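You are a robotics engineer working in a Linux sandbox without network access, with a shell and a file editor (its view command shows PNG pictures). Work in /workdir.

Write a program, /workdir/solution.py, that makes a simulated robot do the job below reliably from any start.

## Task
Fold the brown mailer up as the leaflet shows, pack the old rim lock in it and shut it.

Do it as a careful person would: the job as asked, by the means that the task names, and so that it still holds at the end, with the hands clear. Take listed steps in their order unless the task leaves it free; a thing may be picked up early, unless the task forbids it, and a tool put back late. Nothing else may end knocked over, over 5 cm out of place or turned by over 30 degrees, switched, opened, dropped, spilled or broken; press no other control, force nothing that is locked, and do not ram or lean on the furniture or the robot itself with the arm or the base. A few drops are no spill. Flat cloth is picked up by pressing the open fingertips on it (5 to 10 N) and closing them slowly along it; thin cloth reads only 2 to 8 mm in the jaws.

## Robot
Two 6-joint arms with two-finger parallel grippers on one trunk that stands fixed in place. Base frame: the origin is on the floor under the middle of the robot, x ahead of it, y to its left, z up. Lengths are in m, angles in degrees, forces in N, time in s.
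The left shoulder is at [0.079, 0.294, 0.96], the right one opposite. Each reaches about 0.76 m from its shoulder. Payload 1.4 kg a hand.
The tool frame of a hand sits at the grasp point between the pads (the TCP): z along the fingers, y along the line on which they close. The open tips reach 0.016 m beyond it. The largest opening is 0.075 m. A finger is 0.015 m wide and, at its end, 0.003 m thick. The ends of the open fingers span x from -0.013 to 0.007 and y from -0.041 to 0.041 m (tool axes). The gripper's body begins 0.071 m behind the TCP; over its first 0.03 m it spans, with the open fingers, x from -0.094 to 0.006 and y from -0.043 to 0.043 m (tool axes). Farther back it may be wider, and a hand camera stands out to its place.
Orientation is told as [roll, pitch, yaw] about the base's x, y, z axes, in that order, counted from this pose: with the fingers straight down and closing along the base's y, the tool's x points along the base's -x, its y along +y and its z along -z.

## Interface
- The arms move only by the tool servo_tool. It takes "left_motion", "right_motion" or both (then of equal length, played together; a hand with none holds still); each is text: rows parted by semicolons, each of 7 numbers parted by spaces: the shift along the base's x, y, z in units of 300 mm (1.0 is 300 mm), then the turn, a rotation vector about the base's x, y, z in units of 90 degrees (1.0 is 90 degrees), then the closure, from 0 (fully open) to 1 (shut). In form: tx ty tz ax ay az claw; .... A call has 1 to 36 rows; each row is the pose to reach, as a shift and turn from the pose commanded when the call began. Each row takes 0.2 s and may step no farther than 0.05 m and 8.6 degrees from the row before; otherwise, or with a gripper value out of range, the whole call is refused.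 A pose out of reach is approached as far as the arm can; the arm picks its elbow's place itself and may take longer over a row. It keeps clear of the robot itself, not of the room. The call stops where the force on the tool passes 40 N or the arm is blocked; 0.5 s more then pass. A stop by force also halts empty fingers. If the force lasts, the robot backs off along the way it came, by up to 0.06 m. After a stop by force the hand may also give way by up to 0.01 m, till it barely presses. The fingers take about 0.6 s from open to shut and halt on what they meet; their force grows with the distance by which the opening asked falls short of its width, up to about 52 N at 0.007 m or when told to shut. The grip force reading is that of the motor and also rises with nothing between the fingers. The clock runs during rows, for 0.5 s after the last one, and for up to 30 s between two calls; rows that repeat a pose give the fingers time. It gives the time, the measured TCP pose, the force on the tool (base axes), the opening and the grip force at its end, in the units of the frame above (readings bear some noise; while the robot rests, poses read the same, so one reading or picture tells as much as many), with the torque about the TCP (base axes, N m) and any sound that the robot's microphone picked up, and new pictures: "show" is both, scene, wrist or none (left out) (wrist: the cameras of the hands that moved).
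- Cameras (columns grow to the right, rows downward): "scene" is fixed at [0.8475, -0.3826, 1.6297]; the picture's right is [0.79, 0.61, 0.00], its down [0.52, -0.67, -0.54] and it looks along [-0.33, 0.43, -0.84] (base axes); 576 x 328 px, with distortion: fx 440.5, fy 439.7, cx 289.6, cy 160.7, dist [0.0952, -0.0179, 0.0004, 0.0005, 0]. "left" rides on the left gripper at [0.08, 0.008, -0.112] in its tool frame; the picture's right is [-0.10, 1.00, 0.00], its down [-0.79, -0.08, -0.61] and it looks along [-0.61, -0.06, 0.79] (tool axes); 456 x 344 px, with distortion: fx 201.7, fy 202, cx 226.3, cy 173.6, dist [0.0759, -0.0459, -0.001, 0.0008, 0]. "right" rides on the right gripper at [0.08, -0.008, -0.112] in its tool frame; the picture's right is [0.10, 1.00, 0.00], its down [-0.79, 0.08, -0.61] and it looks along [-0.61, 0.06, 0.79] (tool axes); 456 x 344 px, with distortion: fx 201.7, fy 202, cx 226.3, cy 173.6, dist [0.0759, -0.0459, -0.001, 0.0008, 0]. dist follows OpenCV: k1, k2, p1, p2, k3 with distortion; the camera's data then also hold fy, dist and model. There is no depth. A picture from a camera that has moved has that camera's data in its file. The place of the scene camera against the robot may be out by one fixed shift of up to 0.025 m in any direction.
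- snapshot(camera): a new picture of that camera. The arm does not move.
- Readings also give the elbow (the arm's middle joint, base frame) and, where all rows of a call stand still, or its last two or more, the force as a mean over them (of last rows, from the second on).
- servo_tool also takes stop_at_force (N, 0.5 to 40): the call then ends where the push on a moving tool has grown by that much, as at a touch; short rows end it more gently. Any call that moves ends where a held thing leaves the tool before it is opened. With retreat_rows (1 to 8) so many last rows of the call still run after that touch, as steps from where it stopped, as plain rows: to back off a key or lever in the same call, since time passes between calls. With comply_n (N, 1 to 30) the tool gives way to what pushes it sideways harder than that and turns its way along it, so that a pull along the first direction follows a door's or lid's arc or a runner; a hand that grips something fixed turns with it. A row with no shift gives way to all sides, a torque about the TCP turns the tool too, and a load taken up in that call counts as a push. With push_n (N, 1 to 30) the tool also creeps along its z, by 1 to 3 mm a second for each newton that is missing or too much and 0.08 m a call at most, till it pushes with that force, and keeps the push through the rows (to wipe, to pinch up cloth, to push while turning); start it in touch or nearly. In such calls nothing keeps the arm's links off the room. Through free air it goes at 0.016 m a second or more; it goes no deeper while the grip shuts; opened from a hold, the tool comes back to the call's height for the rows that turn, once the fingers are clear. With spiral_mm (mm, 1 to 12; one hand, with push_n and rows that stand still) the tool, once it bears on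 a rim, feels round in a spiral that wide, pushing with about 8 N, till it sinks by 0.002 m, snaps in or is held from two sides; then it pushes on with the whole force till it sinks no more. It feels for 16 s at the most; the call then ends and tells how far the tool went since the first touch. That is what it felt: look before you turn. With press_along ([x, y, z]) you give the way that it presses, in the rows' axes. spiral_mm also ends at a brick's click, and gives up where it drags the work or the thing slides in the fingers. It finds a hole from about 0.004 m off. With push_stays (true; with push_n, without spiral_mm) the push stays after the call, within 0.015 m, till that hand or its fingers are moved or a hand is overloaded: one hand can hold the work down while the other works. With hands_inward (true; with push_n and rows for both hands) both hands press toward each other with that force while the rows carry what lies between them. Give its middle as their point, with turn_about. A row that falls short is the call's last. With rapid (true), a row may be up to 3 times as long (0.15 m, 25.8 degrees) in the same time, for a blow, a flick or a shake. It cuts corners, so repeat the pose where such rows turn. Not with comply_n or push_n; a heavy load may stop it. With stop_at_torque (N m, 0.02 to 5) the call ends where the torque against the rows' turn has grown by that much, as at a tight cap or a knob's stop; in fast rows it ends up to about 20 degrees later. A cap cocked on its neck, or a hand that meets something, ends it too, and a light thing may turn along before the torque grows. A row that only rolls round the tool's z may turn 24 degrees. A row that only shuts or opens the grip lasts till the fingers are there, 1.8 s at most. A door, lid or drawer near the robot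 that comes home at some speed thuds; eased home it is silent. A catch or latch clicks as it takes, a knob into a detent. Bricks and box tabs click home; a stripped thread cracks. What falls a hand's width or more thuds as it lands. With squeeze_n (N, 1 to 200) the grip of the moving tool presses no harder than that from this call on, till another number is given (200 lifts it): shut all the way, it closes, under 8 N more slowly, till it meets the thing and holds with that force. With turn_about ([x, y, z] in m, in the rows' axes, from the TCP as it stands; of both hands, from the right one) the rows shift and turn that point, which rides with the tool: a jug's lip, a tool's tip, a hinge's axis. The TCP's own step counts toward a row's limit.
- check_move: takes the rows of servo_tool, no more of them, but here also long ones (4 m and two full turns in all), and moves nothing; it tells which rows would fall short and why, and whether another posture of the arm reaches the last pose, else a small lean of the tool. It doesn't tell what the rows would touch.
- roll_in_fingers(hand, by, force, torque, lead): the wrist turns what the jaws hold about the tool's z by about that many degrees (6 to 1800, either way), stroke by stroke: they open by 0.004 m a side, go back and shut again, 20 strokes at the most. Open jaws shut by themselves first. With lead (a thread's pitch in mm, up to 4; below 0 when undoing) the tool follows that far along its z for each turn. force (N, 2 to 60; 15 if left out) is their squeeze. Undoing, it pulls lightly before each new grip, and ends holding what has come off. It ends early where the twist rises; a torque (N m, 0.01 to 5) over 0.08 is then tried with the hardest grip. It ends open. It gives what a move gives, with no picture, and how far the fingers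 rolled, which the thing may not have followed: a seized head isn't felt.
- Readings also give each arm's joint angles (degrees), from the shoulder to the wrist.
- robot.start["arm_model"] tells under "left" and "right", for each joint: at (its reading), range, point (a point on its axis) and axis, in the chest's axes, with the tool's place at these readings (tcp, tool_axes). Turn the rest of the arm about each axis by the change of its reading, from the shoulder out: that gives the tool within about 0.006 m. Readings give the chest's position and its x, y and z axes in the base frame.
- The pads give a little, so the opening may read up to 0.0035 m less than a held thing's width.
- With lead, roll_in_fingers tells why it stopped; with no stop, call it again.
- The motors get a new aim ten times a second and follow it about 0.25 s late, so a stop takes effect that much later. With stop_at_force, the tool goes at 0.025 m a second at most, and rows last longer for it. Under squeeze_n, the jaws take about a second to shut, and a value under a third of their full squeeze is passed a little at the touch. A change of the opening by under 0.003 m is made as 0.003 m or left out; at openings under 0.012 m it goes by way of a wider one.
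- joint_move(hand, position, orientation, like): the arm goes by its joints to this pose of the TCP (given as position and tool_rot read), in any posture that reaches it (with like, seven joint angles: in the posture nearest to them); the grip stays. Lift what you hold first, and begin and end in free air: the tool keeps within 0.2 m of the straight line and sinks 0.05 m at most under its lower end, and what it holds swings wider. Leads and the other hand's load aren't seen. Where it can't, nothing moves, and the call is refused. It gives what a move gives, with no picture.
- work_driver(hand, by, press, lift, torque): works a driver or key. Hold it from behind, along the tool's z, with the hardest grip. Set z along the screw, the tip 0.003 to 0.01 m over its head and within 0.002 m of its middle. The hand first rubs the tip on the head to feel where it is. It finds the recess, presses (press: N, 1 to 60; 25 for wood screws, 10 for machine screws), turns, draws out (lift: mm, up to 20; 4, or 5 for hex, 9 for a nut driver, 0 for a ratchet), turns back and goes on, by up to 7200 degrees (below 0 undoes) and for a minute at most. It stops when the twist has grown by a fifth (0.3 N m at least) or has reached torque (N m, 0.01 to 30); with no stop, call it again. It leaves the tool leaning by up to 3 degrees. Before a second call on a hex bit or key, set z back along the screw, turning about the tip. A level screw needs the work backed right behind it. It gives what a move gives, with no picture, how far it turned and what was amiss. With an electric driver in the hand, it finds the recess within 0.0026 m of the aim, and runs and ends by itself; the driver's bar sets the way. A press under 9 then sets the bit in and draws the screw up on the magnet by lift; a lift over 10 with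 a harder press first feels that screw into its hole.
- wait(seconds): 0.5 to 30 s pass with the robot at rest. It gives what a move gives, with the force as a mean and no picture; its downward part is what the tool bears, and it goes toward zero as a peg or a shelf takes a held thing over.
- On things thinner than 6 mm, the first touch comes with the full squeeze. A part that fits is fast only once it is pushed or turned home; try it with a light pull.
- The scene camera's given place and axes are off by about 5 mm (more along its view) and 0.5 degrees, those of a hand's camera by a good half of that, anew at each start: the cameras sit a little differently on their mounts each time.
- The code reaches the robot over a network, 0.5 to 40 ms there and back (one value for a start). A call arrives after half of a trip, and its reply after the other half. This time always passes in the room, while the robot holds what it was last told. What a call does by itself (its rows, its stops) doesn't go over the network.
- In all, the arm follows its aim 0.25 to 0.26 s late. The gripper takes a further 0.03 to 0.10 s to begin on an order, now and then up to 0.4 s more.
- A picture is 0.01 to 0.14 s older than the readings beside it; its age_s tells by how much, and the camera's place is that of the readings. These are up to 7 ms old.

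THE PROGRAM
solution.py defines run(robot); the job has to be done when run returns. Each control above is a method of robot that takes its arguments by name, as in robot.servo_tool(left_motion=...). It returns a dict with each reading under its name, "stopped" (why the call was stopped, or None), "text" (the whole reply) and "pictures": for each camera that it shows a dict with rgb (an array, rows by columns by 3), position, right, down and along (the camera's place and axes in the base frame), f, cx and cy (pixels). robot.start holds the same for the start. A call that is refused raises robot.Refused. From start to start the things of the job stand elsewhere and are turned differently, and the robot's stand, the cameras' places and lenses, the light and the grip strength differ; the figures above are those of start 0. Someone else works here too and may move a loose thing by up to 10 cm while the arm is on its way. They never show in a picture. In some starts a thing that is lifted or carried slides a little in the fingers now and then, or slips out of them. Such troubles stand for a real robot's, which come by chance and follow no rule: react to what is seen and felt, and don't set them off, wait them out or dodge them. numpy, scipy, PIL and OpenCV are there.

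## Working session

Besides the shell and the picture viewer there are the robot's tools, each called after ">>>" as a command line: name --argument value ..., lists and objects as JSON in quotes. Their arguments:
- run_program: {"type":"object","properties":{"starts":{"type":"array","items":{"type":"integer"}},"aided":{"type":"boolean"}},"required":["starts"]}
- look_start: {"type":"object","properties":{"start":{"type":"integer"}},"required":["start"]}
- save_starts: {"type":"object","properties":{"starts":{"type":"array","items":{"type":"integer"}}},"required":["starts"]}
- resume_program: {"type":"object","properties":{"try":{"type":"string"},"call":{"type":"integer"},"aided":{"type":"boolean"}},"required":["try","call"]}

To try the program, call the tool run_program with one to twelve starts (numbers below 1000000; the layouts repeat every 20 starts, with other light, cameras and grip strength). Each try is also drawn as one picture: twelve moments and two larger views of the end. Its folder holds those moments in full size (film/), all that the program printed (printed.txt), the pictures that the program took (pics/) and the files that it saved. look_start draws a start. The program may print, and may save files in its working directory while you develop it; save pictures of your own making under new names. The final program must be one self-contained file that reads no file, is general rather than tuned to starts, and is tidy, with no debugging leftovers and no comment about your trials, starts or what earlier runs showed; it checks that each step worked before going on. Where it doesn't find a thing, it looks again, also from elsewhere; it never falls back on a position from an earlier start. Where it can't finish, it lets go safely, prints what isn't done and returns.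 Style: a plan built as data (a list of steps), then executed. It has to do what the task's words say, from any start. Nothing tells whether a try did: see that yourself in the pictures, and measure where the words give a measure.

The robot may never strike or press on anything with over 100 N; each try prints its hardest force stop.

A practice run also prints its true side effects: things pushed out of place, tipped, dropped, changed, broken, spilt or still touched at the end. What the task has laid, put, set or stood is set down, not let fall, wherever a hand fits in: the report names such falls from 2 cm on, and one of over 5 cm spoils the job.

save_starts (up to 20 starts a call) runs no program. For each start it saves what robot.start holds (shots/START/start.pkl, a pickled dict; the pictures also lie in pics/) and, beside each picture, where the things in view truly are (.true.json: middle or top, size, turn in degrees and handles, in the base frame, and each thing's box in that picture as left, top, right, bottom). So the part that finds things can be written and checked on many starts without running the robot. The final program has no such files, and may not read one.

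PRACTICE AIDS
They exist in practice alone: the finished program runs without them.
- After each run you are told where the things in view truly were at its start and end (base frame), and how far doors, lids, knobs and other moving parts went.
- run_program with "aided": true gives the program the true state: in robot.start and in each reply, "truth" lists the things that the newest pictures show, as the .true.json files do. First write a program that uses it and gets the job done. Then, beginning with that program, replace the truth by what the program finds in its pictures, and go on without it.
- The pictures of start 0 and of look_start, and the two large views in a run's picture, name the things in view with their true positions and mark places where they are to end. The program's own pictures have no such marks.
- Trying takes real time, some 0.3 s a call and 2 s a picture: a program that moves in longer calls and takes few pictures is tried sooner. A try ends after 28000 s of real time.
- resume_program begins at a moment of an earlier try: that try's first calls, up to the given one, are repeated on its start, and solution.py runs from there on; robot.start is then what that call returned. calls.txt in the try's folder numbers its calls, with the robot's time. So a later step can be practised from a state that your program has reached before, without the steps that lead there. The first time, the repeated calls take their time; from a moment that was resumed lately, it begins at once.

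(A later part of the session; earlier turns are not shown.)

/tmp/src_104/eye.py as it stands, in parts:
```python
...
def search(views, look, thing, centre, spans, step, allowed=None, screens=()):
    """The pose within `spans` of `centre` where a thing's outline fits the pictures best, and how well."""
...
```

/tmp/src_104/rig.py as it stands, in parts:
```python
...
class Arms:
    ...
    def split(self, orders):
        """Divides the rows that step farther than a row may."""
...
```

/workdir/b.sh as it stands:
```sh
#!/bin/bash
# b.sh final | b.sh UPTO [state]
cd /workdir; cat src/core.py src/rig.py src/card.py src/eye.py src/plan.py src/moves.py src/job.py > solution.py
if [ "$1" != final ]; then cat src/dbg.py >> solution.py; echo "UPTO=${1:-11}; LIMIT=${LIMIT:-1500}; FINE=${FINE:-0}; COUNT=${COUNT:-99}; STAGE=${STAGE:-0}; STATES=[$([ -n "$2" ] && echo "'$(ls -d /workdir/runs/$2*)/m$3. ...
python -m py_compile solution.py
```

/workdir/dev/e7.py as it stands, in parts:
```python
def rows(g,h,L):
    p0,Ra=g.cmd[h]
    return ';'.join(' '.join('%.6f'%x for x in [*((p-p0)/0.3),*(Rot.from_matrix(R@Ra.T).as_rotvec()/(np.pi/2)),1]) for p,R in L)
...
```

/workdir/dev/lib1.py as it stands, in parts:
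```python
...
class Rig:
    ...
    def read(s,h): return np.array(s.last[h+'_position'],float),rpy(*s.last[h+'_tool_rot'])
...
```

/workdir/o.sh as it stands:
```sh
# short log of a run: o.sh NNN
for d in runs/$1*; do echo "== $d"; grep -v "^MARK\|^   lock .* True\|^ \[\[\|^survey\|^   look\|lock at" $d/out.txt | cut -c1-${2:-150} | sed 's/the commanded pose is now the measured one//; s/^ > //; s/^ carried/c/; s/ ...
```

```bash
cd /workdir && cat src/moves.py; FINE=0 LIMIT=900 ./b.sh 5
```

```text
# ---------------------------------------------------------------- the hands' moves, in the mailer's frame

FLIPS = (1, -1)
SET, AJAR = 6.0, -16
SWEEPS = [(180, 45, 1, 15), (160, 45, 1, 0), (200, 45, 1, 30), (180, 45, -1, 30), (135, 45, 1, -15)]
SWEPT = (0, 35, 65, 95, 115)


def lifted(way, by=70):
    return way.slack().by(0, 0, by)


def lift_edge(u, hinge, radius, angles, axes, moment=190, depth=10, insist=0):
    """The flat of the fingers carries the free edge of a panel up, as it turns about a crease along u."""
    return [Way((u, hinge - radius * c + depth, radius * s - 5 - 1.3 * depth), axes, np.array([0, s, c]) * moment / radius,
                insist=insist) for c, s in zip(*cs(angles))]


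def push_round(u, hinge, radius, angles, axes, moment=190, height=1.5, insist=0):
    """The fingertips push a panel round a crease along u."""
    return [Way((u, hinge - radius * c - 4 * s, height + radius * s - 4 * c), axes, np.array([0, s, c]) * moment / radius,
                insist=insist) for c, s in zip(*cs(angles))]


def eased(ways):
    """Back along these waypoints, just clear of the card as it springs after the fingers."""
    return [way.slack().by(*unit(way.push) * -8) for way in ways[::-1]]


def pin(way, force, cost, **keeps):
    return Option([lifted(way, 90), lifted(way, 12), way, way.but(push=(0, 0, -force))], cost, **keeps)


def press(places, v, force, toward, leans, sways=(10, 30, -15)):
    """Ways to pin the card to the table with the fingertips, their flat lying along the creases."""
    return [pin(Way((u, v, 3), blade(toward, lean, flip, sway)), force, abs(sway - 10) / 20 + k, base=0)
            for u in places for k, lean in enumerate(leans) for flip in FLIPS for sway in sways]


def fingertip(u, v, z=3):
    """Ways to press on a level panel with the shut fingers."""
    return [pin(Way((u, v, z), hand(camera, sway, camera + 180)), 8, abs(sway - 15) / 10)
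            for camera in range(0, 360, 45) for sway in (10, 25, 38, -15)]


def slides():
    """One hand only shifts the flat blank; it takes two, far apart, to turn it. It lags behind the fingers."""
    left, right, lid, middle = fingertip(-120, 0), fingertip(120, 0), fingertip(0, 160), fingertip(0, 0)
    pairs = (left, right), (lid, right), (left, lid), (lid, middle), (middle, lid)
    return ([Grasp({arm: options}, 2, False, (0.78, 0.78, 1)) for arm in SIDE for options in (middle, lid)]
            + [Grasp(dict(zip(SIDE, pair)), 2 + k, True, (0.75, 0.75, 0.62)) for k, pair in enumerate(pairs)])


def pinch(places, force=0, lowest=15, v=FRONT - 5):
    """Ways to take the front wall between the fingers and to hold it upright, pressing down with a force."""
    options = []
    for u, flip, (sway, z) in itertools.product(places, FLIPS, ((10, 15), (30, 15), (-10, 15), (-20, 28), (42, 28))):
        z = max(z, lowest)
        breadth = (48 - z) * np.tan(np.radians([-max(sway, 0), 45 - sway])) + (-7, 5)
        if np.abs(u + flip * breadth).max() < 74:
            way = Way((u, v, z), blade(90, 0, flip, sway))
            wide, cost = way.but(gap=OPEN), abs(sway - 15) / 10 + (z - lowest) / 3
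            options.append(Option([wide.by(0, 0, 90 - z), wide, way, way.but(push=(0, 0, -force))], cost, front=90))
    return options


def tows(lowest, v):
    return [Grasp({arm: [option]}, option.cost) for arm in SIDE for option in pinch((25, -25, 45, -45), 0, lowest, v)]


def front_grips(side, force=6):
    """Pinches that leave one side of the mailer free."""
    return pinch((-25 * side, -44 * side, -58 * side), force)


def tipped(way, side, angle=13):
    return way.slack().about((-END * side, 0, 0), (0, -angle * side, 0))


def tipping_grips(side):
    options = front_grips(side, 10)
    for option in options:
        option.keys.append(tipped(option.ways[-1], side))
    return options


def from_below(places):
    """The ways in under the front wall, where it overhangs the table's edge."""
    for u, lean, flip, sway in itertools.product(places, (45, 32), FLIPS, (10, 25, -10, -25, 32)):
        axes, cost = blade(90, lean, flip, sway), abs(sway - 10) / 20 + (45 - lean) / 2
        above = Way((u, -111, 50), blade(90, 20, flip, sway))
        yield u, [above, above.by(0, 0, -68), Way((u, -90, -20), axes)], axes, cost


def break_back_crease(places):
    options = []
    for u, ways, axes, cost in from_below(places):
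        up = lift_edge(u, BACK, 146.5, (10, 20, 31), axes) + lift_edge(u, BACK, 146.5, [44], axes, insist=3)
        options.append(Option(ways + up + eased(up[:3]) + [ways[0].by(0, 0, -35), ways[0]], cost))
    return options


def raise_front_wall(places):
    options = []
    for u, ways, axes, cost in from_below(places):
        over = push_round(u, FRONT, 37, (55, 75, 95, 115), axes, insist=7)
        ways += lift_edge(u, FRONT, 47.5, (10, 25), axes) + lift_edge(u, FRONT, 47.5, [42], axes, insist=5)
        ways += over[:-1] + [over[-1].but(stay=3)] + eased(over[:-1])
        options.append(Option(ways + [Way((u, -95, 35), axes), Way((u, -100, 70), axes)], cost))
        options[-1].keys.append(over[0].but(push=1.8 * over[0].push))
    return options


def back_wall(places):
    """The fingers first swing the lid up by its edge, then come in low behind it and push the wall far past square."""
    options = []
    for u, lean, flip, sway in itertools.product(places, (45, 30), FLIPS, (10, 30, -15)):
        axes = blade(90, lean, flip, sway)
        low, up = Way((u, -260, 13), axes), push_round(u, FRONT, 165, (78, 95, 112), axes)
        over = push_round(u, FRONT, 44, (65, 90, 112, 132, 150, 169), axes, insist=18)
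        steep = low.but(axes=blade(90, 15, flip, sway))
        ways = [steep.by(0, -5, 97), steep, *lift_edge(u, FRONT, 185, (14, 30, 47, 62), axes), *up, *eased(up[:2])]
        ways += [low.by(0, 70, 110), low.by(0, 45, 0), low.by(0, 160, 3), *over[:-1], over[-1].but(stay=2 * SET)]
        ways += [*eased(over[2:5]), Way((u, -70, 60), axes), Way((u, -115, 110), axes), Way((u, -135, 210), axes)]
        options.append(Option(ways, (45 - lean) / 10 + abs(sway - 10) / 20).mirror(y=-1))
        options[-1].keys.append(options[-1].ways[2])
    return options


def sweep(axes, start, angles, force=1.5, insist=0, reach=32):
    """The shut fingers sweep a flap round an upright crease at the front right, far past square, so that it stays in."""
    ways = [Way(start, axes).by(50, 0, 60), Way(start, axes)]
    for angle, c, s in zip(angles, *cs(angles)):
        way = Way((85 + min(32 * c, reach), FRONT + 32 * s, 16), axes, np.array([-s, c, 0]) * force, insist=insist)
        ways.append(way.slack() if angle < 0 else way)
    return ways[:-1] + [ways[-1].but(insist=4, stay=SET), ways[-2].slack().by(25, -5, 45), ways[-2].slack().by(80, 0, 85)]


def front_ear(side):
    shapes = SWEEPS + [(180, 30, 1, 15), (160, 30, 1, 0), (135, 30, 1, -15), (200, 30, 1, 22)]
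    return [Option(sweep(blade(*shape), (112, -90, 16), (-45, *SWEPT, 138)), k / 4).mirror(side)
            for k, shape in enumerate(shapes)]


def back_sweeps(last, reach=32):
    """Sweeps that are held to their arc, so that the fingers do not slide along the flap into its crease."""
    return [sweep(blade(*shape), (100, -108, 16), (-72, -40, *SWEPT, last), 2.3, 3.5, reach)
            for shape in SWEEPS + [(200, 45, -1, 15)]]


def back_ear(side):
    """The sweep bends the back wall outward, where its ears would prop the side walls, so it is pushed upright again."""
    options = []
    for cost, ways in zip((0, 0.25, 0.5, 6, 1, 0.75), back_sweeps(137)):
        behind, round_back = ways[1].but(at=(80, FRONT - 30, 16)), [way.slack() for way in ways[-4:2:-1]]
        against = behind.but(at=(78, FRONT - 5, 16), push=(0, 2.5, 0))
        options.append(Option(ways[:-2] + round_back + [behind, *[against] * 3, behind, ways[0]], cost).mirror(side, -1))
    return options


def side_wall(side):
    """The fingers raise a side flap, roll its inner wall over, and squeeze the two walls together."""
    options = []
    for lean, sway in itertools.product((45, 30), (30, 20, 40)):
        def axes(now):
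            return blade(90, now, 1, sway)
        ways = [Way((-15, -235, 80), axes(lean)), Way((-15, -215, 20), axes(lean)), Way((-15, -163, 15), axes(lean))]
        ways += lift_edge(0, -END, 102, (35, 50, 65), axes(lean), 110, 18)
        ways += push_round(0, -END, 86, (80, 92), axes(30), 110)
        for way, gap in zip(push_round(0, -END, 38, (120, 150, 180), axes(20), 110, 49.7), (0, 30, 52)):
            ways.append(way.but(gap=gap, finger=1))
        last = ways[-1]
        ways += [last.but(at=(0, -54, 36), axes=axes(10), push=(0, -2, -3)),
                 last.but(at=(0, -60, 20), axes=axes(0), push=(0, -2.5, -2))]
        ways.append(Way((0, -85, 24), axes(0)))
        options.append(Option([way.on((0, 0, 90)) for way in ways], (45 - lean) / 10 + abs(sway - 30) / 10).mirror(side))
        options[-1].keys.append(lifted(options[-1].ways[-1], 60))
    return options


def second_roll(ways, side):
    """A side flap that has been bent is raised by its outer wall, and the fingers come round to take it from outside."""
    def at(like, u, z, inward=0, upward=0, **changes):
        return like.slack().but(at=(u * side, 0, z), push=(-inward * side, 0, upward), **changes)
    wide = ways[6].but(gap=60, finger=-ways[-2].finger)
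    under = [at(ways[2], 132, 14), at(ways[2], 122, 20, 3, 4, insist=4), at(ways[2], 110, 32, 4, 2.5, insist=4),
             at(ways[6], 92, 38, 5, insist=4), at(ways[6], 88, 60, 2)]
    around = [ways[8].slack(), at(ways[6], 150, 85), at(wide, 145, 20), at(wide, 115, 28, 2, 1),
              at(wide, 94, 33, 3, insist=3)]
    narrow = [way.but(gap=gap) for way, gap in zip(ways[-4:], (46, 40, 34, 0))]
    return ways[:2] + under + ways[7:10] + around + narrow


def lock_grasp(flip, sway, floor=(0, 0, 0), gap=OPEN):
    """Down onto the lock from above, the fingers closing across its width."""
    way = Way(floor, blade(90, 0, flip, sway), gap=gap).by(0, 0, 4)
    return Option([way.by(0, 0, 75), way.by(0, 0, 30), way], abs(sway - 15) / 10)


def loaded(way):
    return way.but(gap=0, push=(0, 0, LOCK_WEIGHT))


def lid_pinch(places, force=6):
    """Ways to take the lid between the fingers from above, where it leans back, and to hold it upright."""
    options = []
    for u, flip, sway in itertools.product(places, FLIPS, (10, 30, -10)):
        way = Way((u, BACK, 126), blade(90, 0, flip, sway))
        wide = [swung(way.but(gap=OPEN).by(0, 0, up), AJAR) for up in (92, 3)]
        options.append(Option(wide + [way, way.but(push=(0, 0, -force))], abs(sway - 15) / 10, lid=0))
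    return options


def swung(way, degrees):
    """A waypoint moved forward round the lid's crease, without turning the hand."""
    return way.but(at=way.about(HINGE, (degrees, 0, 0)).at)


def wing(side):
    """Like the sweep of a back ear, higher up and nearer to the crease."""
    return [Option([way.by(-8, 0, 90) for way in ways], k / 4).mirror(side, -1)
            for k, ways in enumerate(back_sweeps(132, 26))]


def on_lid(lid, tuck, along, out):
    """The point `along` the tuck flap from its crease (below 0: along the lid) and `out` from its middle plane."""
    (c, s), (fc, fs) = cs(lid), cs(lid + tuck * (along > 0))
    return np.array([0, BACK - 95.5 * s - along * fs + out * fc, 49.5 + 95.5 * c + along * fc + out * fs])


def corner(sway):
    """How far a fingertip's corner reaches beyond its middle."""
    return 7.5 * abs(cs(sway)[1])


def kink_tuck():
    """The fingers take the tuck flap and turn it forward.

    Pressed down and leaning back, the lid keeps the tray from tipping."""
    options = []
    for flip, sway in itertools.product(FLIPS, (10, 25, -10, 40)):
        def at(lid, tuck, force=0):
            return Way(on_lid(lid, tuck, 18 + corner(sway), 0), blade(90, lid + tuck, flip, sway), (0, 0, -force))
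        wide, last = at(0, 0).but(gap=OPEN), at(-16, 66).but(gap=36)
        ways = [wide.by(0, 0, 50), wide, at(0, 0), at(-14, 5, 3), at(-28, 22, 6), at(-37, 52, 7), at(-35, 86, 8),
                at(-33, 114, 8).but(insist=1, stay=3), at(-27, 92, 5), at(-16, 66), last, last.by(*last.axes[:, 2] * -50)]
        options.append(Option(ways, abs(sway - 15) / 10))
    return options


def steadying():
    """Ways to keep the tray from sliding back: the shut fingers stand against its back wall, or press on a side wall."""
    stops = [Way((u, BACK + 3, 1), blade(270, lean, flip, sway))
             for u in (0, 35, -35) for lean in (20, 40) for flip in FLIPS for sway in (10, 35, -15)]
    tops = [Way((END - 2, -15, 51), hand(toward + camera, lean, toward)).mirror(side)
            for side in HALVES.values() for toward in (180, 135, 100) for camera in (0, 90, 180, 270) for lean in (25, 42)]
    return [Option([way.by(0, 14, 90), way.by(0, 14, 5), way.by(0, 0, 4), way.but(push=(0, 0, -12))], abs(way.at[0]) / 10)
            for way in stops] + [pin(way, 9, 4) for way in tops]


def shut_lid(start=0, fold=118, places=(0,)):
    """One finger brings the lid forward from its `start` angle while the other folds the tuck flap.

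    Astride both, they lead the flap in behind the front wall."""
    options = []
    for u, flip, sway in itertools.product(places, FLIPS, (10, 25, -10, 40)):
        def astride(lid, tuck, lean, inward=0.0, onward=0.0):
            lid, lean = np.add((lid, lean), start * (1 - lid / 70))
            point, (c, s), (fc, fs) = on_lid(lid, tuck, 33, 1.5), cs(lean), cs(tuck)
            push = inward * unit(HINGE - point) + onward * (1 - start / 50) * unit(on_lid(lid + 1, tuck, 33, 1.5) - point)
            gap = (1.5 + 33 * fs - 1.5 * fc) / cs(lid - lean)[0]
            return Way(point - corner(sway) * np.array([0, s, -c]), blade(90, lean, flip, sway), push, gap, -flip,
                       insist=4 * (tuck > 110 - start))

        def behind(lid, lean, gap, force, depth=28):
            c, s = cs(lid)
            return Way(on_lid(lid, 0, -depth, 1.5), blade(90, lean, flip, sway), (0, -force * c, -force * s), gap, flip)
        over, last = astride(6, 61, -30, 0, 1.3).but(gap=39), behind(90, 0, 55, 0)
        first, second = (over.by(*spin(0, start) @ (0, back, 0)) for back in (68, 30))
        ways = [lifted(first, 50), first.slack().but(insist=1), second, over]
        ways += [astride(*line).but(gap=39)
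                 for line in ((7, 78, -27, 2, 1.5), (8, 92, -24, 3, 1.6), (10, 106, -20, 3.6, 1.7))]
        ways += [astride(lid, fold, lid - 30, inward, onward) for lid, inward, onward
                 in ((14, 3.4, 1.9), (26, 2.4, 2.6), (38, 1.5, 3.4), (50, 0.9, 3.9), (60, 0.5, 3.9), (70, 0.3, 3.1))]
        ways += [behind(72, 5, 48, 3), behind(82, 0, 55, 4), behind(90, 0, 55, 6), last.by(0, 0, 25), last.by(0, 0, 80)]
        options.append(Option([way.by(u, 0, 0) for way in ways], abs(sway - 15) / 10 + abs(u) / 10))
        options[-1].keys += options[-1].ways[-6:-2]
    return options
```

>>> run_program --starts '[309,316]' --aided true

```text
start 309: the program ran to its end; ended at 688 s after 450 calls; force stops 0; side effects: none; picture: runs/105_start309/film.png
truly, at the start (base frame, m): brown mailer middle [0.371, 0.319, 0.741], turned 46.0 degrees; old rim lock middle [0.599, 0.306, 0.75], turned 164.0 degrees; brown mailer inside top [0.368, 0.322, 0.743], turned 46.0 degrees; brown mailer back wall middle [0.318, 0.37, 0.741], turned to -0.0 degrees (shut 90.0, open 0.0); brown mailer left back ear middle [0.245, 0.294, 0.741], turned to 0.0 degrees (shut 90.0, open 0.0); brown mailer left lid wing middle [0.2, 0.354, 0.741], turned to 0.0 degrees (shut 90.0, open 0.0); brown mailer lid middle [0.267, 0.421, 0.741], turned to -0.0 degrees (shut 90.0, open 0.0); brown mailer left outer wall middle [0.292, 0.239, 0.741], turned to -0.0 degrees (shut 90.0, open 0.0); brown mailer left wall top middle [0.273, 0.219, 0.741], turned to -0.0 degrees (shut 90.0, open 0.0); brown mailer left inner wall middle [0.254, 0.2, 0.741], turned to 0.0 degrees (shut 90.0, open 0.0); brown mailer left front ear middle [0.348, 0.193, 0.741], turned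 to -0.0 degrees (shut 90.0, open 0.0); brown mailer front wall middle [0.423, 0.268, 0.741], turned to 0.0 degrees (shut 90.0, open 0.0); brown mailer tuck flap middle [0.218, 0.468, 0.741], turned to -0.0 degrees (shut 90.0, open 0.0); brown mailer right back ear middle [0.393, 0.445, 0.741], turned to 0.0 degrees (shut 90.0, open 0.0); brown mailer right lid wing middle [0.332, 0.489, 0.741], turned to 0.0 degrees (shut 90.0, open 0.0); brown mailer right outer wall middle [0.449, 0.399, 0.741], turned to -0.0 degrees (shut 90.0, open 0.0)
truly, at the end (base frame, m): brown mailer middle [0.382, 0.21, 0.741], turned -87.0 degrees; old rim lock middle [0.599, 0.306, 0.75], turned 164.0 degrees; brown mailer inside top [0.386, 0.21, 0.743], turned -87.0 degrees; brown mailer left lid wing middle [0.44, 0.307, 0.836], turned to -1.3 degrees (shut 90.0, open 0.0); brown mailer left wall top middle [0.377, 0.295, 0.79], turned to 89.7 degrees (shut 90.0, open 0.0); brown mailer tuck flap middle [0.465, 0.214, 0.901], turned to -1.2 degrees (shut 90.0, open 0.0); brown mailer lid middle [0.445, 0.213, 0.836], turned to -15.8 degrees (shut 90.0, open 0.0); brown mailer left outer wall middle [0.377, 0.298, 0.766], turned to 89.4 degrees (shut 90.0, open 0.0); brown mailer left inner wall middle [0.377, 0.291, 0.766], turned to 89.5 degrees (shut 90.0, open 0.0); brown mailer right lid wing middle [0.451, 0.12, 0.836], turned to -0.1 degrees (shut 90.0, open 0.0); brown mailer front wall middle [0.333, 0.207, 0.765], turned to 90.4 degrees (shut 90.0, open 0.0); brown mailer right wall top middle [0.387, 0.125, 0.789], turned to 90.7 degrees (shut 90.0, open 0.0); brown mailer back wall middle [0.431, 0.213, 0.766], turned to 89.4 degrees (shut 90.0, open 0.0); brown mailer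 right outer wall middle [0.387, 0.121, 0.766], turned to 89.4 degrees (shut 90.0, open 0.0); brown mailer right inner wall middle [0.387, 0.128, 0.766], turned to 88.5 degrees (shut 90.0, open 0.0); mailer leaflet middle [0.241, 0.647, 0.873], turned -1.0 degrees
truly, parts that move: brown mailer back wall turns from 90 (shut) to 0 (open) degrees: -0 at the start, -0 to 160.7 on the way, 89.4 at the end; brown mailer left back ear turns from 90 (shut) to 0 (open) degrees: 0 at the start, -78.7 to 152.8 on the way, 89.4 at the end; brown mailer left lid wing turns from 90 (shut) to 0 (open) degrees: 0 at the start, -1.5 to 1.3 on the way, -1.3 at the end; brown mailer lid turns from 90 (shut) to 0 (open) degrees: -0 at the start, -34.1 to 3.3 on the way, -15.8 at the end; brown mailer left outer wall turns from 90 (shut) to 0 (open) degrees: -0 at the start, -0.5 to 90.4 on the way, 89.4 at the end; brown mailer left wall top turns from 90 (shut) to 0 (open) degrees: -0 at the start, -0.2 to 95.8 on the way, 89.7 at the end; brown mailer left inner wall turns from 90 (shut) to 0 (open) degrees: 0 at the start, -0.1 to 110.8 on the way, 89.5 at the end; brown mailer left front ear turns from 90 (shut) to 0 (open) degrees: -0 at the start, -0 to 158.1 on the way, 89.4 at the end

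start 316: the program ran to its end; ended at 771 s after 506 calls; force stops 0; side effects: none; picture: runs/105_start316/film.png
truly, at the start (base frame, m): brown mailer middle [0.291, 0.155, 0.741], turned -48.0 degrees; old rim lock middle [0.563, 0.015, 0.75], turned 61.0 degrees; brown mailer inside top [0.294, 0.157, 0.743], turned -48.0 degrees; brown mailer back wall middle [0.346, 0.204, 0.741], turned to -0.0 degrees (shut 90.0, open 0.0); brown mailer left back ear middle [0.275, 0.282, 0.741], turned to 0.0 degrees (shut 90.0, open 0.0); brown mailer left lid wing middle [0.338, 0.322, 0.741], turned to 0.0 degrees (shut 90.0, open 0.0); brown mailer lid middle [0.4, 0.251, 0.741], turned to -0.0 degrees (shut 90.0, open 0.0); brown mailer left outer wall middle [0.217, 0.239, 0.741], turned to -0.0 degrees (shut 90.0, open 0.0); brown mailer left wall top middle [0.198, 0.259, 0.741], turned to -0.0 degrees (shut 90.0, open 0.0); brown mailer left inner wall middle [0.181, 0.279, 0.741], turned to 0.0 degrees (shut 90.0, open 0.0); brown mailer tuck flap middle [0.451, 0.297, 0.741], turned to -0.0 degrees (shut 90.0, open 0.0); brown mailer front wall middle [0.237, 0.106, 0.741], turned to 0.0 degrees (shut 90.0, open 0.0); brown mailer left front ear middle [0.167, 0.186, 0.741], turned to -0.0 degrees (shut 90.0, open 0.0); brown mailer right back ear middle [0.416, 0.123, 0.741], turned to 0.0 degrees (shut 90.0, open 0.0); brown mailer right lid wing middle [0.463, 0.182, 0.741], turned to 0.0 degrees (shut 90.0, open 0.0); brown mailer right outer wall middle [0.366, 0.071, 0.741], turned to -0.0 degrees (shut 90.0, open 0.0)
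truly, at the end (base frame, m): brown mailer middle [0.431, 0.008, 0.741], turned -94.0 degrees; old rim lock middle [0.563, 0.015, 0.75], turned 61.0 degrees; brown mailer inside top [0.435, 0.008, 0.743], turned -94.0 degrees; brown mailer left wall top middle [0.437, 0.093, 0.789], turned to 91.8 degrees (shut 90.0, open 0.0); brown mailer right wall top middle [0.426, -0.077, 0.789], turned to 93.5 degrees (shut 90.0, open 0.0); brown mailer left lid wing middle [0.505, 0.097, 0.835], turned to -1.4 degrees (shut 90.0, open 0.0); brown mailer right lid wing middle [0.493, -0.09, 0.835], turned to -1.4 degrees (shut 90.0, open 0.0); brown mailer tuck flap middle [0.522, 0.002, 0.898], turned to 0.8 degrees (shut 90.0, open 0.0); brown mailer left outer wall middle [0.437, 0.096, 0.766], turned to 89.4 degrees (shut 90.0, open 0.0); brown mailer left inner wall middle [0.437, 0.089, 0.766], turned to 87.4 degrees (shut 90.0, open 0.0); brown mailer right outer wall middle [0.426, -0.081, 0.766], turned to 89.4 degrees (shut 90.0, open 0.0); brown mailer right inner wall middle [0.426, -0.073, 0.766], turned to 85.7 degrees (shut 90.0, open 0.0); brown mailer front wall middle [0.382, 0.011, 0.765], turned to 90.5 degrees (shut 90.0, open 0.0); brown mailer lid middle [0.498, 0.004, 0.834], turned to -20.1 degrees (shut 90.0, open 0.0); brown mailer back wall middle [0.481, 0.005, 0.766], turned to 89.4 degrees (shut 90.0, open 0.0); mailer leaflet middle [0.549, 0.473, 0.873], turned -29.0 degrees
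truly, parts that move: brown mailer back wall turns from 90 (shut) to 0 (open) degrees: -0 at the start, -0 to 160.1 on the way, 89.4 at the end; brown mailer left back ear turns from 90 (shut) to 0 (open) degrees: 0 at the start, -76.9 to 156.4 on the way, 89.4 at the end; brown mailer left lid wing turns from 90 (shut) to 0 (open) degrees: 0 at the start, -1.5 to 0.1 on the way, -1.4 at the end; brown mailer lid turns from 90 (shut) to 0 (open) degrees: -0 at the start, -40.8 to 3.3 on the way, -20.1 at the end; brown mailer left outer wall turns from 90 (shut) to 0 (open) degrees: -0 at the start, -2.1 to 90.1 on the way, 89.4 at the end; brown mailer left wall top turns from 90 (shut) to 0 (open) degrees: -0 at the start, -1.1 to 98.2 on the way, 91.8 at the end; brown mailer left inner wall turns from 90 (shut) to 0 (open) degrees: 0 at the start, -1.2 to 112.3 on the way, 87.4 at the end; brown mailer tuck flap turns from 90 (shut) to 0 (open) degrees: -0 at the start, -0 to 1.9 on the way, 0.8 at the end
```

```bash
cd /workdir && bash o.sh 105 110; ls runs/104_start316/pics | wc -l; ls runs/104_start316/pics | grep scene.png | tr '\n' ' '; cat runs/104_start316/pics/$(ls runs/104_start316/pics | grep json | sed -n 20p); grep -n snapshot runs/104_start316/calls.txt | awk 'NR%3==1{printf "%s@%s ",$1,$2}'
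```

```text
== runs/105_start309
c left(0 0 3) 4 to(346 243 46) miss(3 13 -3); c left(0 160 3)+right(0 0 3) 3 to(349 224 24) miss(11 5 6); c left(0 160 3)+right(0 0 3) 3 to(359 178 15) miss(9 3 1); crease: right m25 20/3; front wall: right m25 20/3; back wall: left m19 6/6; c left(25 -54 15) 11 to(392 205 -89) miss(-2 0 1); right back ear: right m25 5/0; left back ear: left m25 5/5; right front ear: right m24 7/9; left front ear: left m25 7/5; left wall: left m22 4/13; 398 click; right wall: right m16 0/10; 432 click; END t688 real1176 ['pack the lock', 'left wing in'] li-16 tu-1 lw-1 rw-0; 
== runs/105_start316
c left(0 160 3)+right(120 0 3) 3 to(314 152 -26) miss(-2 15 0); c left(0 160 3)+right(120 0 3) 3 to(311 126 -40) miss(2 -6 -1); c left(0 0 3) 2 to(312 69 -41) miss(1 5 1); crease: right m22 13/3; front wall: right m20 13/3; back wall: left m24 18/26; c left(25 -54 15) 11 to(439 26 -95) miss(1 -1 1); left back ear: left m25 5/4; right back ear: right m25 5/0; right front ear: right m18 6/9; left front ear: left m13 7/4; left back ear: left m19 5/4; right wall: right m25 1/10; 458 click; left wall: left m12 0/5; 492 click; END t771 real1299 ['pack the lock', 'left wing in'] li-20 tu1 lw-1 rw-1; 
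300
000_scene.png 003_scene.png 009_scene.png 015_scene.png 023_scene.png 029_scene.png 033_scene.png 038_scene.png 045_scene.png 068_scene.png 071_scene.png 076_scene.png 083_scene.png 106_scene.png 109_scene.png 115_scene.png 129_scene.png 133_scene.png 139_scene.png 154_scene.png 158_scene.png 164_scene.png 194_scene.png 197_scene.png 200_scene.png 204_scene.png 210_scene.png 227_scene.png 231_scene.png 237_scene.png 267_scene.png 271_scene.png 277_scene.png 317_scene.png 320_scene.png 324_scene.png 330_scene.png 369_scene.png 372_scene.png 376_scene.png 382_scene.png 421_scene.png 424_scene.png 428_scene.png 434_scene.png 471_scene.png 474_scene.png 478_scene.png 484_scene.png 524_scene.png {"position": [0.1984, -0.0676, 1.0843], "right": [0.427, 0.6738, 0.6031], "down": [0.7404, -0.6433, 0.1946], "along": [0.5191, 0.3635, -0.7736], "f": 201.7, "cx": 226.3, "cy": 173.6, "fy": 202.0, "dist": [0.0759, -0.0459, -0.001, 0.0008, 0], "model": "radial", "age_s": 0.026}1:1@0.1 6:6@16.6 11:11@29.3 17:17@44.6 22:22@57.4 25:25@66.0 29:29@76.2 35:35@84.2 55:55@108.3 58:58@110.6 62:62@122.5 68:68@130.3 88:88@153.7 91:91@156.1 96:96@169.9 109:109@185.2 113:113@190.3 119:119@198.1 133:133@219.4 137:137@224.9 143:143@233.0 171:171@267.2 174:174@269.6 177:177@272.6 181:181@283.6 187:187@291.5 203:203@312.0 207:207@317.8 213:213@328.4 242:242@363.7 246:246@369.7 252:252@377.7 290:290@440.9 293:293@443.8 297:297@450.1 303:303@457.9 340:340@519.9 343:343@522.9 347:347@529.4 353:353@537.2 390:390@599.7 393:393@602.8 397:397@609.5 403:403@617.5 439:439@678.9 442:442@682.1 446:446@688.6 452:452@696.5 491:491@760.3 
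```

```bash
cd /workdir && cat > mont.py <<'E'
import sys,cv2,numpy as np,glob
d=sys.argv[1]; rows=[]
for n in sys.argv[2:]:
    n=int(n); ims=[]
    for k in range(3):
        f=glob.glob('%s/pics/%03d_*.png'%(d,n+k))
        im=cv2.imread(f[0]) if f else np.zeros((344,456,3),np.uint8)
        im=cv2.copyMakeBorder(im,0,344-im.shape[0],0,0,0); cv2.putText(im,str(n+k),(5,20),0,.6,(0,255,255),2); ims.append(im)
    rows.append(np.hstack(ims))
w=max(r.shape[1] for r in rows)
cv2.imwrite('/tmp/m.png',np.vstack([cv2.copyMakeBorder(r,0,0,0,w-r.shape[1],0) for r in rows]))
E
python mont.py runs/104_start316 267 271 277 317; ls runs/104_start316/film
```

```text
00_0s.png
01_66s.png
02_130s.png
03_198s.png
04_309s.png
05_370s.png
06_450s.png
07_530s.png
08_610s.png
09_679s.png
10_697s.png
11_760s.png
```

View /tmp/m.png

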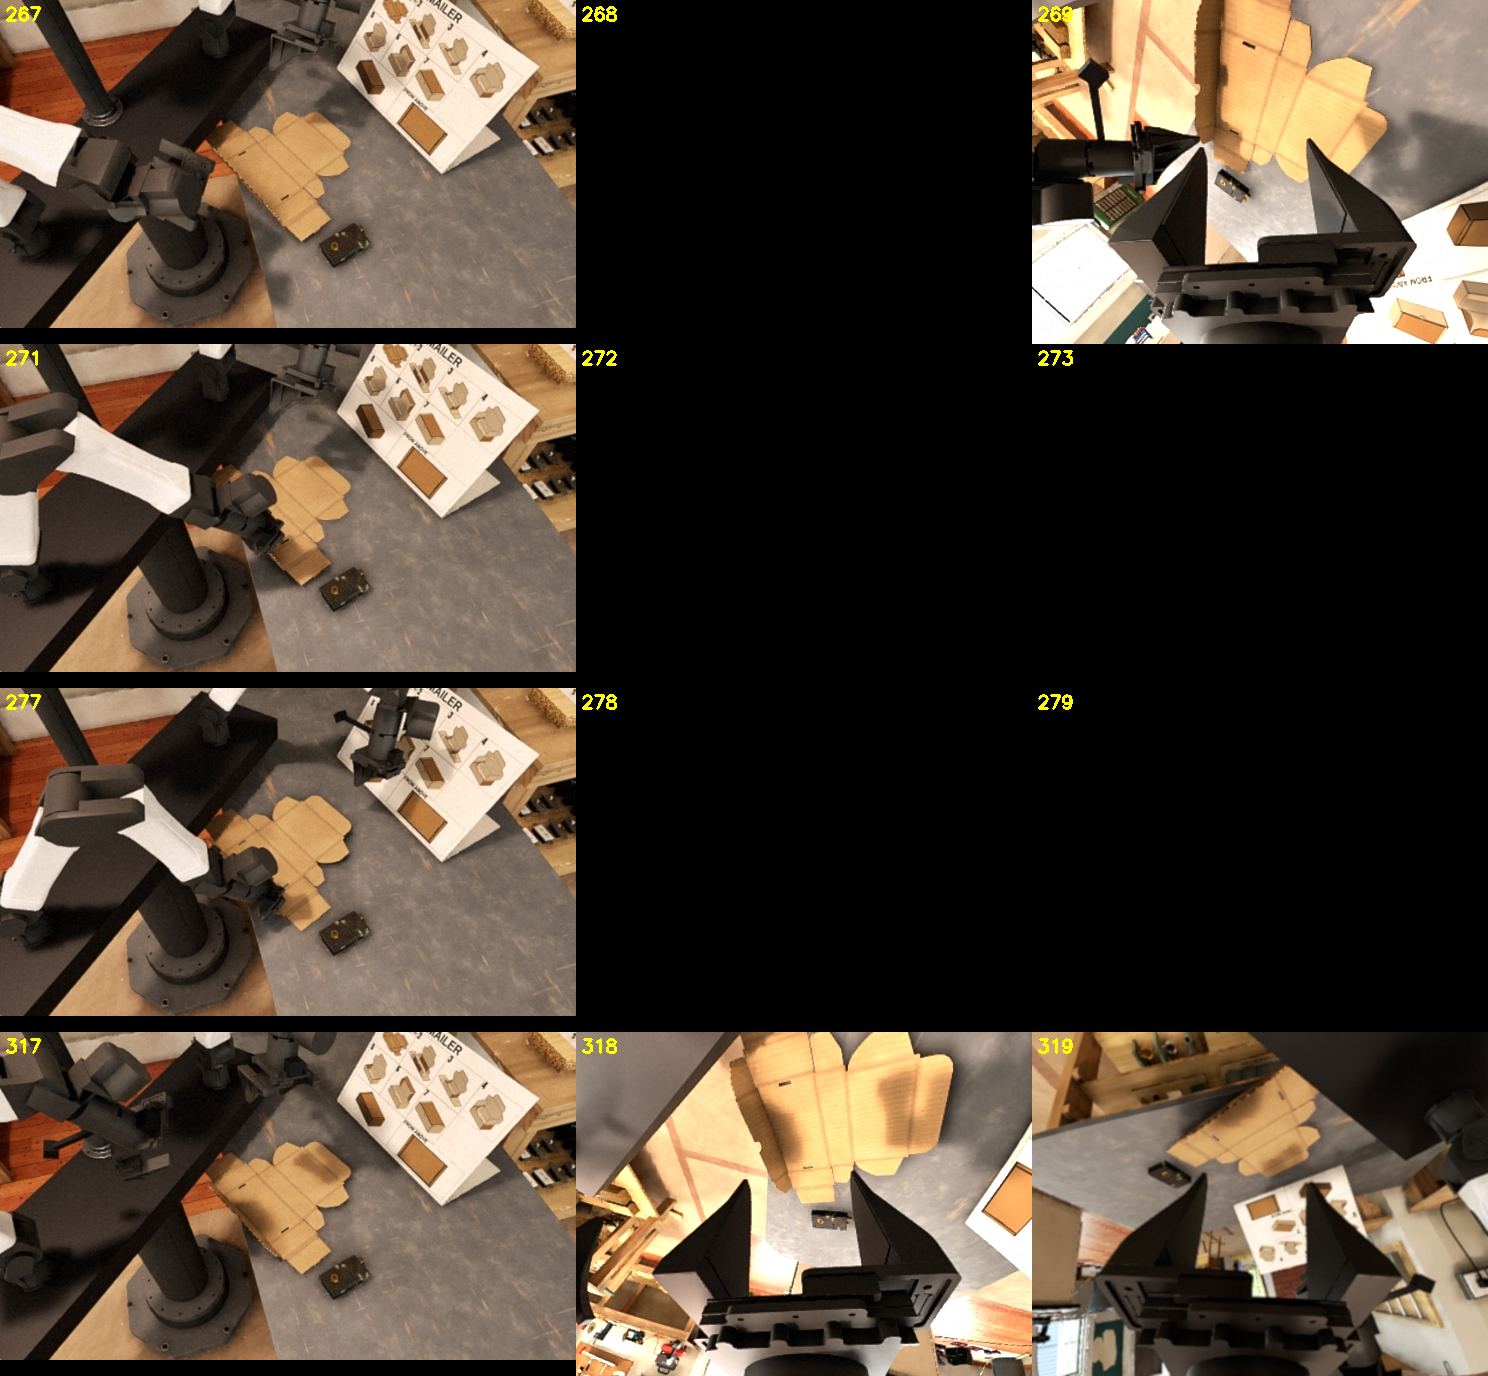

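```bash
cd /workdir && cat > c_.py <<'E'
import glob,re,pickle,numpy as np,sys
for d in sorted(glob.glob('runs/09[6-9]*')+glob.glob('runs/10[0-9]*')):
    try: L=open(d+'/trace.txt').read().split('\n')
    except: continue
    st=0; ba={}; cur=0; mx=0; fr=0; out=[]; n=0
    for l in L:
        m=re.match(r'MARK (\d+) t\d+ stage (\d+)',l)
        if m:
            if st in(1,2): out.append('s%d max%d end%d'%(st,mx,cur))
            st=int(m.group(2)); mx=0
        m=re.search(r' ba=(-?\d+)',l)
        if m: cur=int(m.group(1)); mx=max(mx,cur)
        if st==1 and 'stroke miss' in l: out.append(l.strip()[7:])
    if out: print(d[5:],out)
E
python c_.py; python mont.py runs/104_start309 $(ls runs/104_start309/pics | grep scene.png | tail -9 | head -4| cut -c1-3);  ls runs/104_start309/pics | grep scene.png | tail -16 | tr '\n' ' '; grep -n snapshot runs/104_start309/calls.txt | awk 'NR%3==1{printf "%s@%s ",$1,$2}' | tail -c 300
```

```text
096_start28 ['miss 13', 's1 max33 end14', 's2 max0 end14']
096_start69 ['s1 max0 end0', 'miss 2', 's1 max41 end15', 's2 max0 end15']
096_start71 ['miss 3', 's1 max42 end10', 's2 max0 end10']
096_start73 ['miss 3', 's1 max38 end14', 's2 max0 end14', 's2 max0 end14', 's2 max0 end14', 's2 max9 end9', 's2 max6 end6']
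096_start81 ['miss 8', 's1 max36 end15', 's2 max0 end15']
096_start83 ['miss 3', 's1 max43 end19', 's2 max0 end19']
096_start84 ['miss 16', 's1 max33 end9', 's2 max7 end7']
096_start85 ['miss 15', 's1 max33 end9', 's2 max0 end9']
097_start110 ['miss 16', 's1 max33 end9', 's2 max0 end9']
097_start114 ['miss 2', 's1 max45 end16', 's2 max0 end16']
097_start115 ['miss 10', 's1 max35 end14', 's2 max0 end14']
097_start117 ['miss 20', 's1 max30 end8', 's2 max0 end8']
097_start28 ['miss 12', 's1 max33 end14', 's2 max0 end14']
097_start60 ['miss 3', 's1 max41 end17', 's2 max0 end17', 's2 max0 end17']
097_start72 ['miss 7', 's1 max34 end14', 's2 max0 end14']
097_start81 ['miss 9', 's1 max36 end15', 's2 max0 end15']
098_start114 ['miss 15', 's1 max34 end10', 's2 max12 end12']
098_start202 ['miss 10', 's1 max35 end14', 's2 max0 end14']
098_start206 ['miss 4', 's1 max42 end12', 's2 max14 end14']
098_start72 ['s1 max0 end0', 'miss 3', 's1 max43 end19', 's2 max0 end19']
102_start220 ['miss 2', 's1 max40 end17', 's2 max0 end17', 's2 max0 end17']
102_start221 ['miss 8', 's1 max36 end15', 's2 max0 end15']
102_start227 ['miss 5', 's1 max35 end15', 's2 max0 end15']
102_start228 ['miss 12', 's1 max34 end14', 's2 max0 end14']
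102_start230 ['miss 3', 's1 max35 end16', 's2 max0 end16']
102_start231 ['miss 2', 's1 max40 end16', 's2 max0 end16']
102_start233 ['miss 10', 's1 max47 end18', 's2 max0 end18']
102_start237 ['miss 19', 's1 max33 end9', 's2 max0 end9']
103_start243 ['s1 max0 end0', 'miss 6', 's1 max36 end10', 's2 max0 end10']
103_start255 ['s1 max0 end0', 'miss 9', 's1 max36 end15', 's2 max0 end15']
103_start259 ['s1 max0 end0', 'miss 3', 's1 max39 end14', 's2 max0 end14']
105_start309 ['miss 3', 's1 max40 end15', 's2 max0 end15']
105_start316 ['miss 11', 's1 max36 end12', 's2 max0 end12']
375_scene.png 404_scene.png 408_scene.png 416_scene.png 439_scene.png 443_scene.png 451_scene.png 469_scene.png 472_scene.png 477_scene.png 489_scene.png 493_scene.png 501_scene.png 538_scene.png 544_scene.png 550_scene.png 454.3 300:300@480.8 304:304@487.2 312:312@498.0 328:328@525.8 333:333@536.0 341:341@548.6 369:369@588.5 373:373@593.5 381:381@604.1 403:403@641.6 407:407@648.1 415:415@658.9 433:433@685.6 436:436@688.6 441:441@700.0 453:453@714.7 457:457@719.3 465:465@730.0 501:501@773.3 507:507@783.3 513:513@793.1 
```

```bash
cd /workdir && ls runs/104_start309/pics | grep png | tail -45 | tr '\n' ' '; sed -n 400,520p runs/104_start309/calls.txt | awk '{printf "%s@%s%s ",$1,$2,($4=="snapshot"?"S":"")}'
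```

```text
402_left.png 403_right.png 404_scene.png 406_left.png 407_right.png 408_scene.png 414_left.png 415_right.png 416_scene.png 437_left.png 438_right.png 439_scene.png 441_left.png 442_right.png 443_scene.png 449_left.png 450_right.png 451_scene.png 467_left.png 468_right.png 469_scene.png 470_left.png 471_right.png 472_scene.png 475_left.png 476_right.png 477_scene.png 487_left.png 488_right.png 489_scene.png 491_left.png 492_right.png 493_scene.png 499_left.png 500_right.png 501_scene.png 536_left.png 537_right.png 538_scene.png 542_left.png 543_right.png 544_scene.png 548_left.png 549_right.png 550_scene.png 400@637.2 401@638.7 402@641.6 403@641.6S 404@641.6S 405@641.7S 406@648.1 407@648.1S 408@648.1S 409@648.1S 410@651.1 411@651.9 412@654.6 413@655.9 414@658.9 415@658.9S 416@658.9S 417@658.9S 418@662.0 419@663.9 420@665.4 421@670.2 422@670.9 423@671.6 424@672.4 425@673.1 426@674.0 427@675.7 428@676.5 429@677.4 430@679.1 431@682.6 432@685.6 433@685.6S 434@685.6S 435@685.7S 436@688.6S 437@688.6S 438@688.7S 439@697.1 440@700.0 441@700.0S 442@700.1S 443@700.1S 444@702.9 445@703.6 446@706.3 447@707.2 448@708.6 449@709.3 450@710.4 451@711.7 452@714.7 453@714.7S 454@714.7S 455@714.8S 456@719.2 457@719.3S 458@719.3S 459@719.3S 460@722.3 461@723.0 462@725.7 463@727.1 464@730.0 465@730.0S 466@730.0S 467@730.1S 468@733.2 469@735.5 470@737.1 471@738.0 472@738.7 473@739.5 474@740.2 475@740.9 476@741.9 477@742.6 478@743.4 479@744.1 480@744.8 481@745.7 482@746.5 483@747.2 484@752.9 485@753.7 486@754.4 487@755.1 488@755.8 489@757.6 490@758.5 491@759.2 492@759.9 493@760.7 494@761.6 495@763.3 496@764.0 497@765.0 498@766.7 499@770.4 500@773.3 501@773.3S 502@773.4S 503@773.4S 504@777.4 505@780.3 506@783.3 507@783.3S 508@783.3S 509@783.4S 510@787.2 511@790.2 512@793.1 513@793.1S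 514@793.2S 515@793.2S 516@796.9 517@799.9 518@802.8 
```

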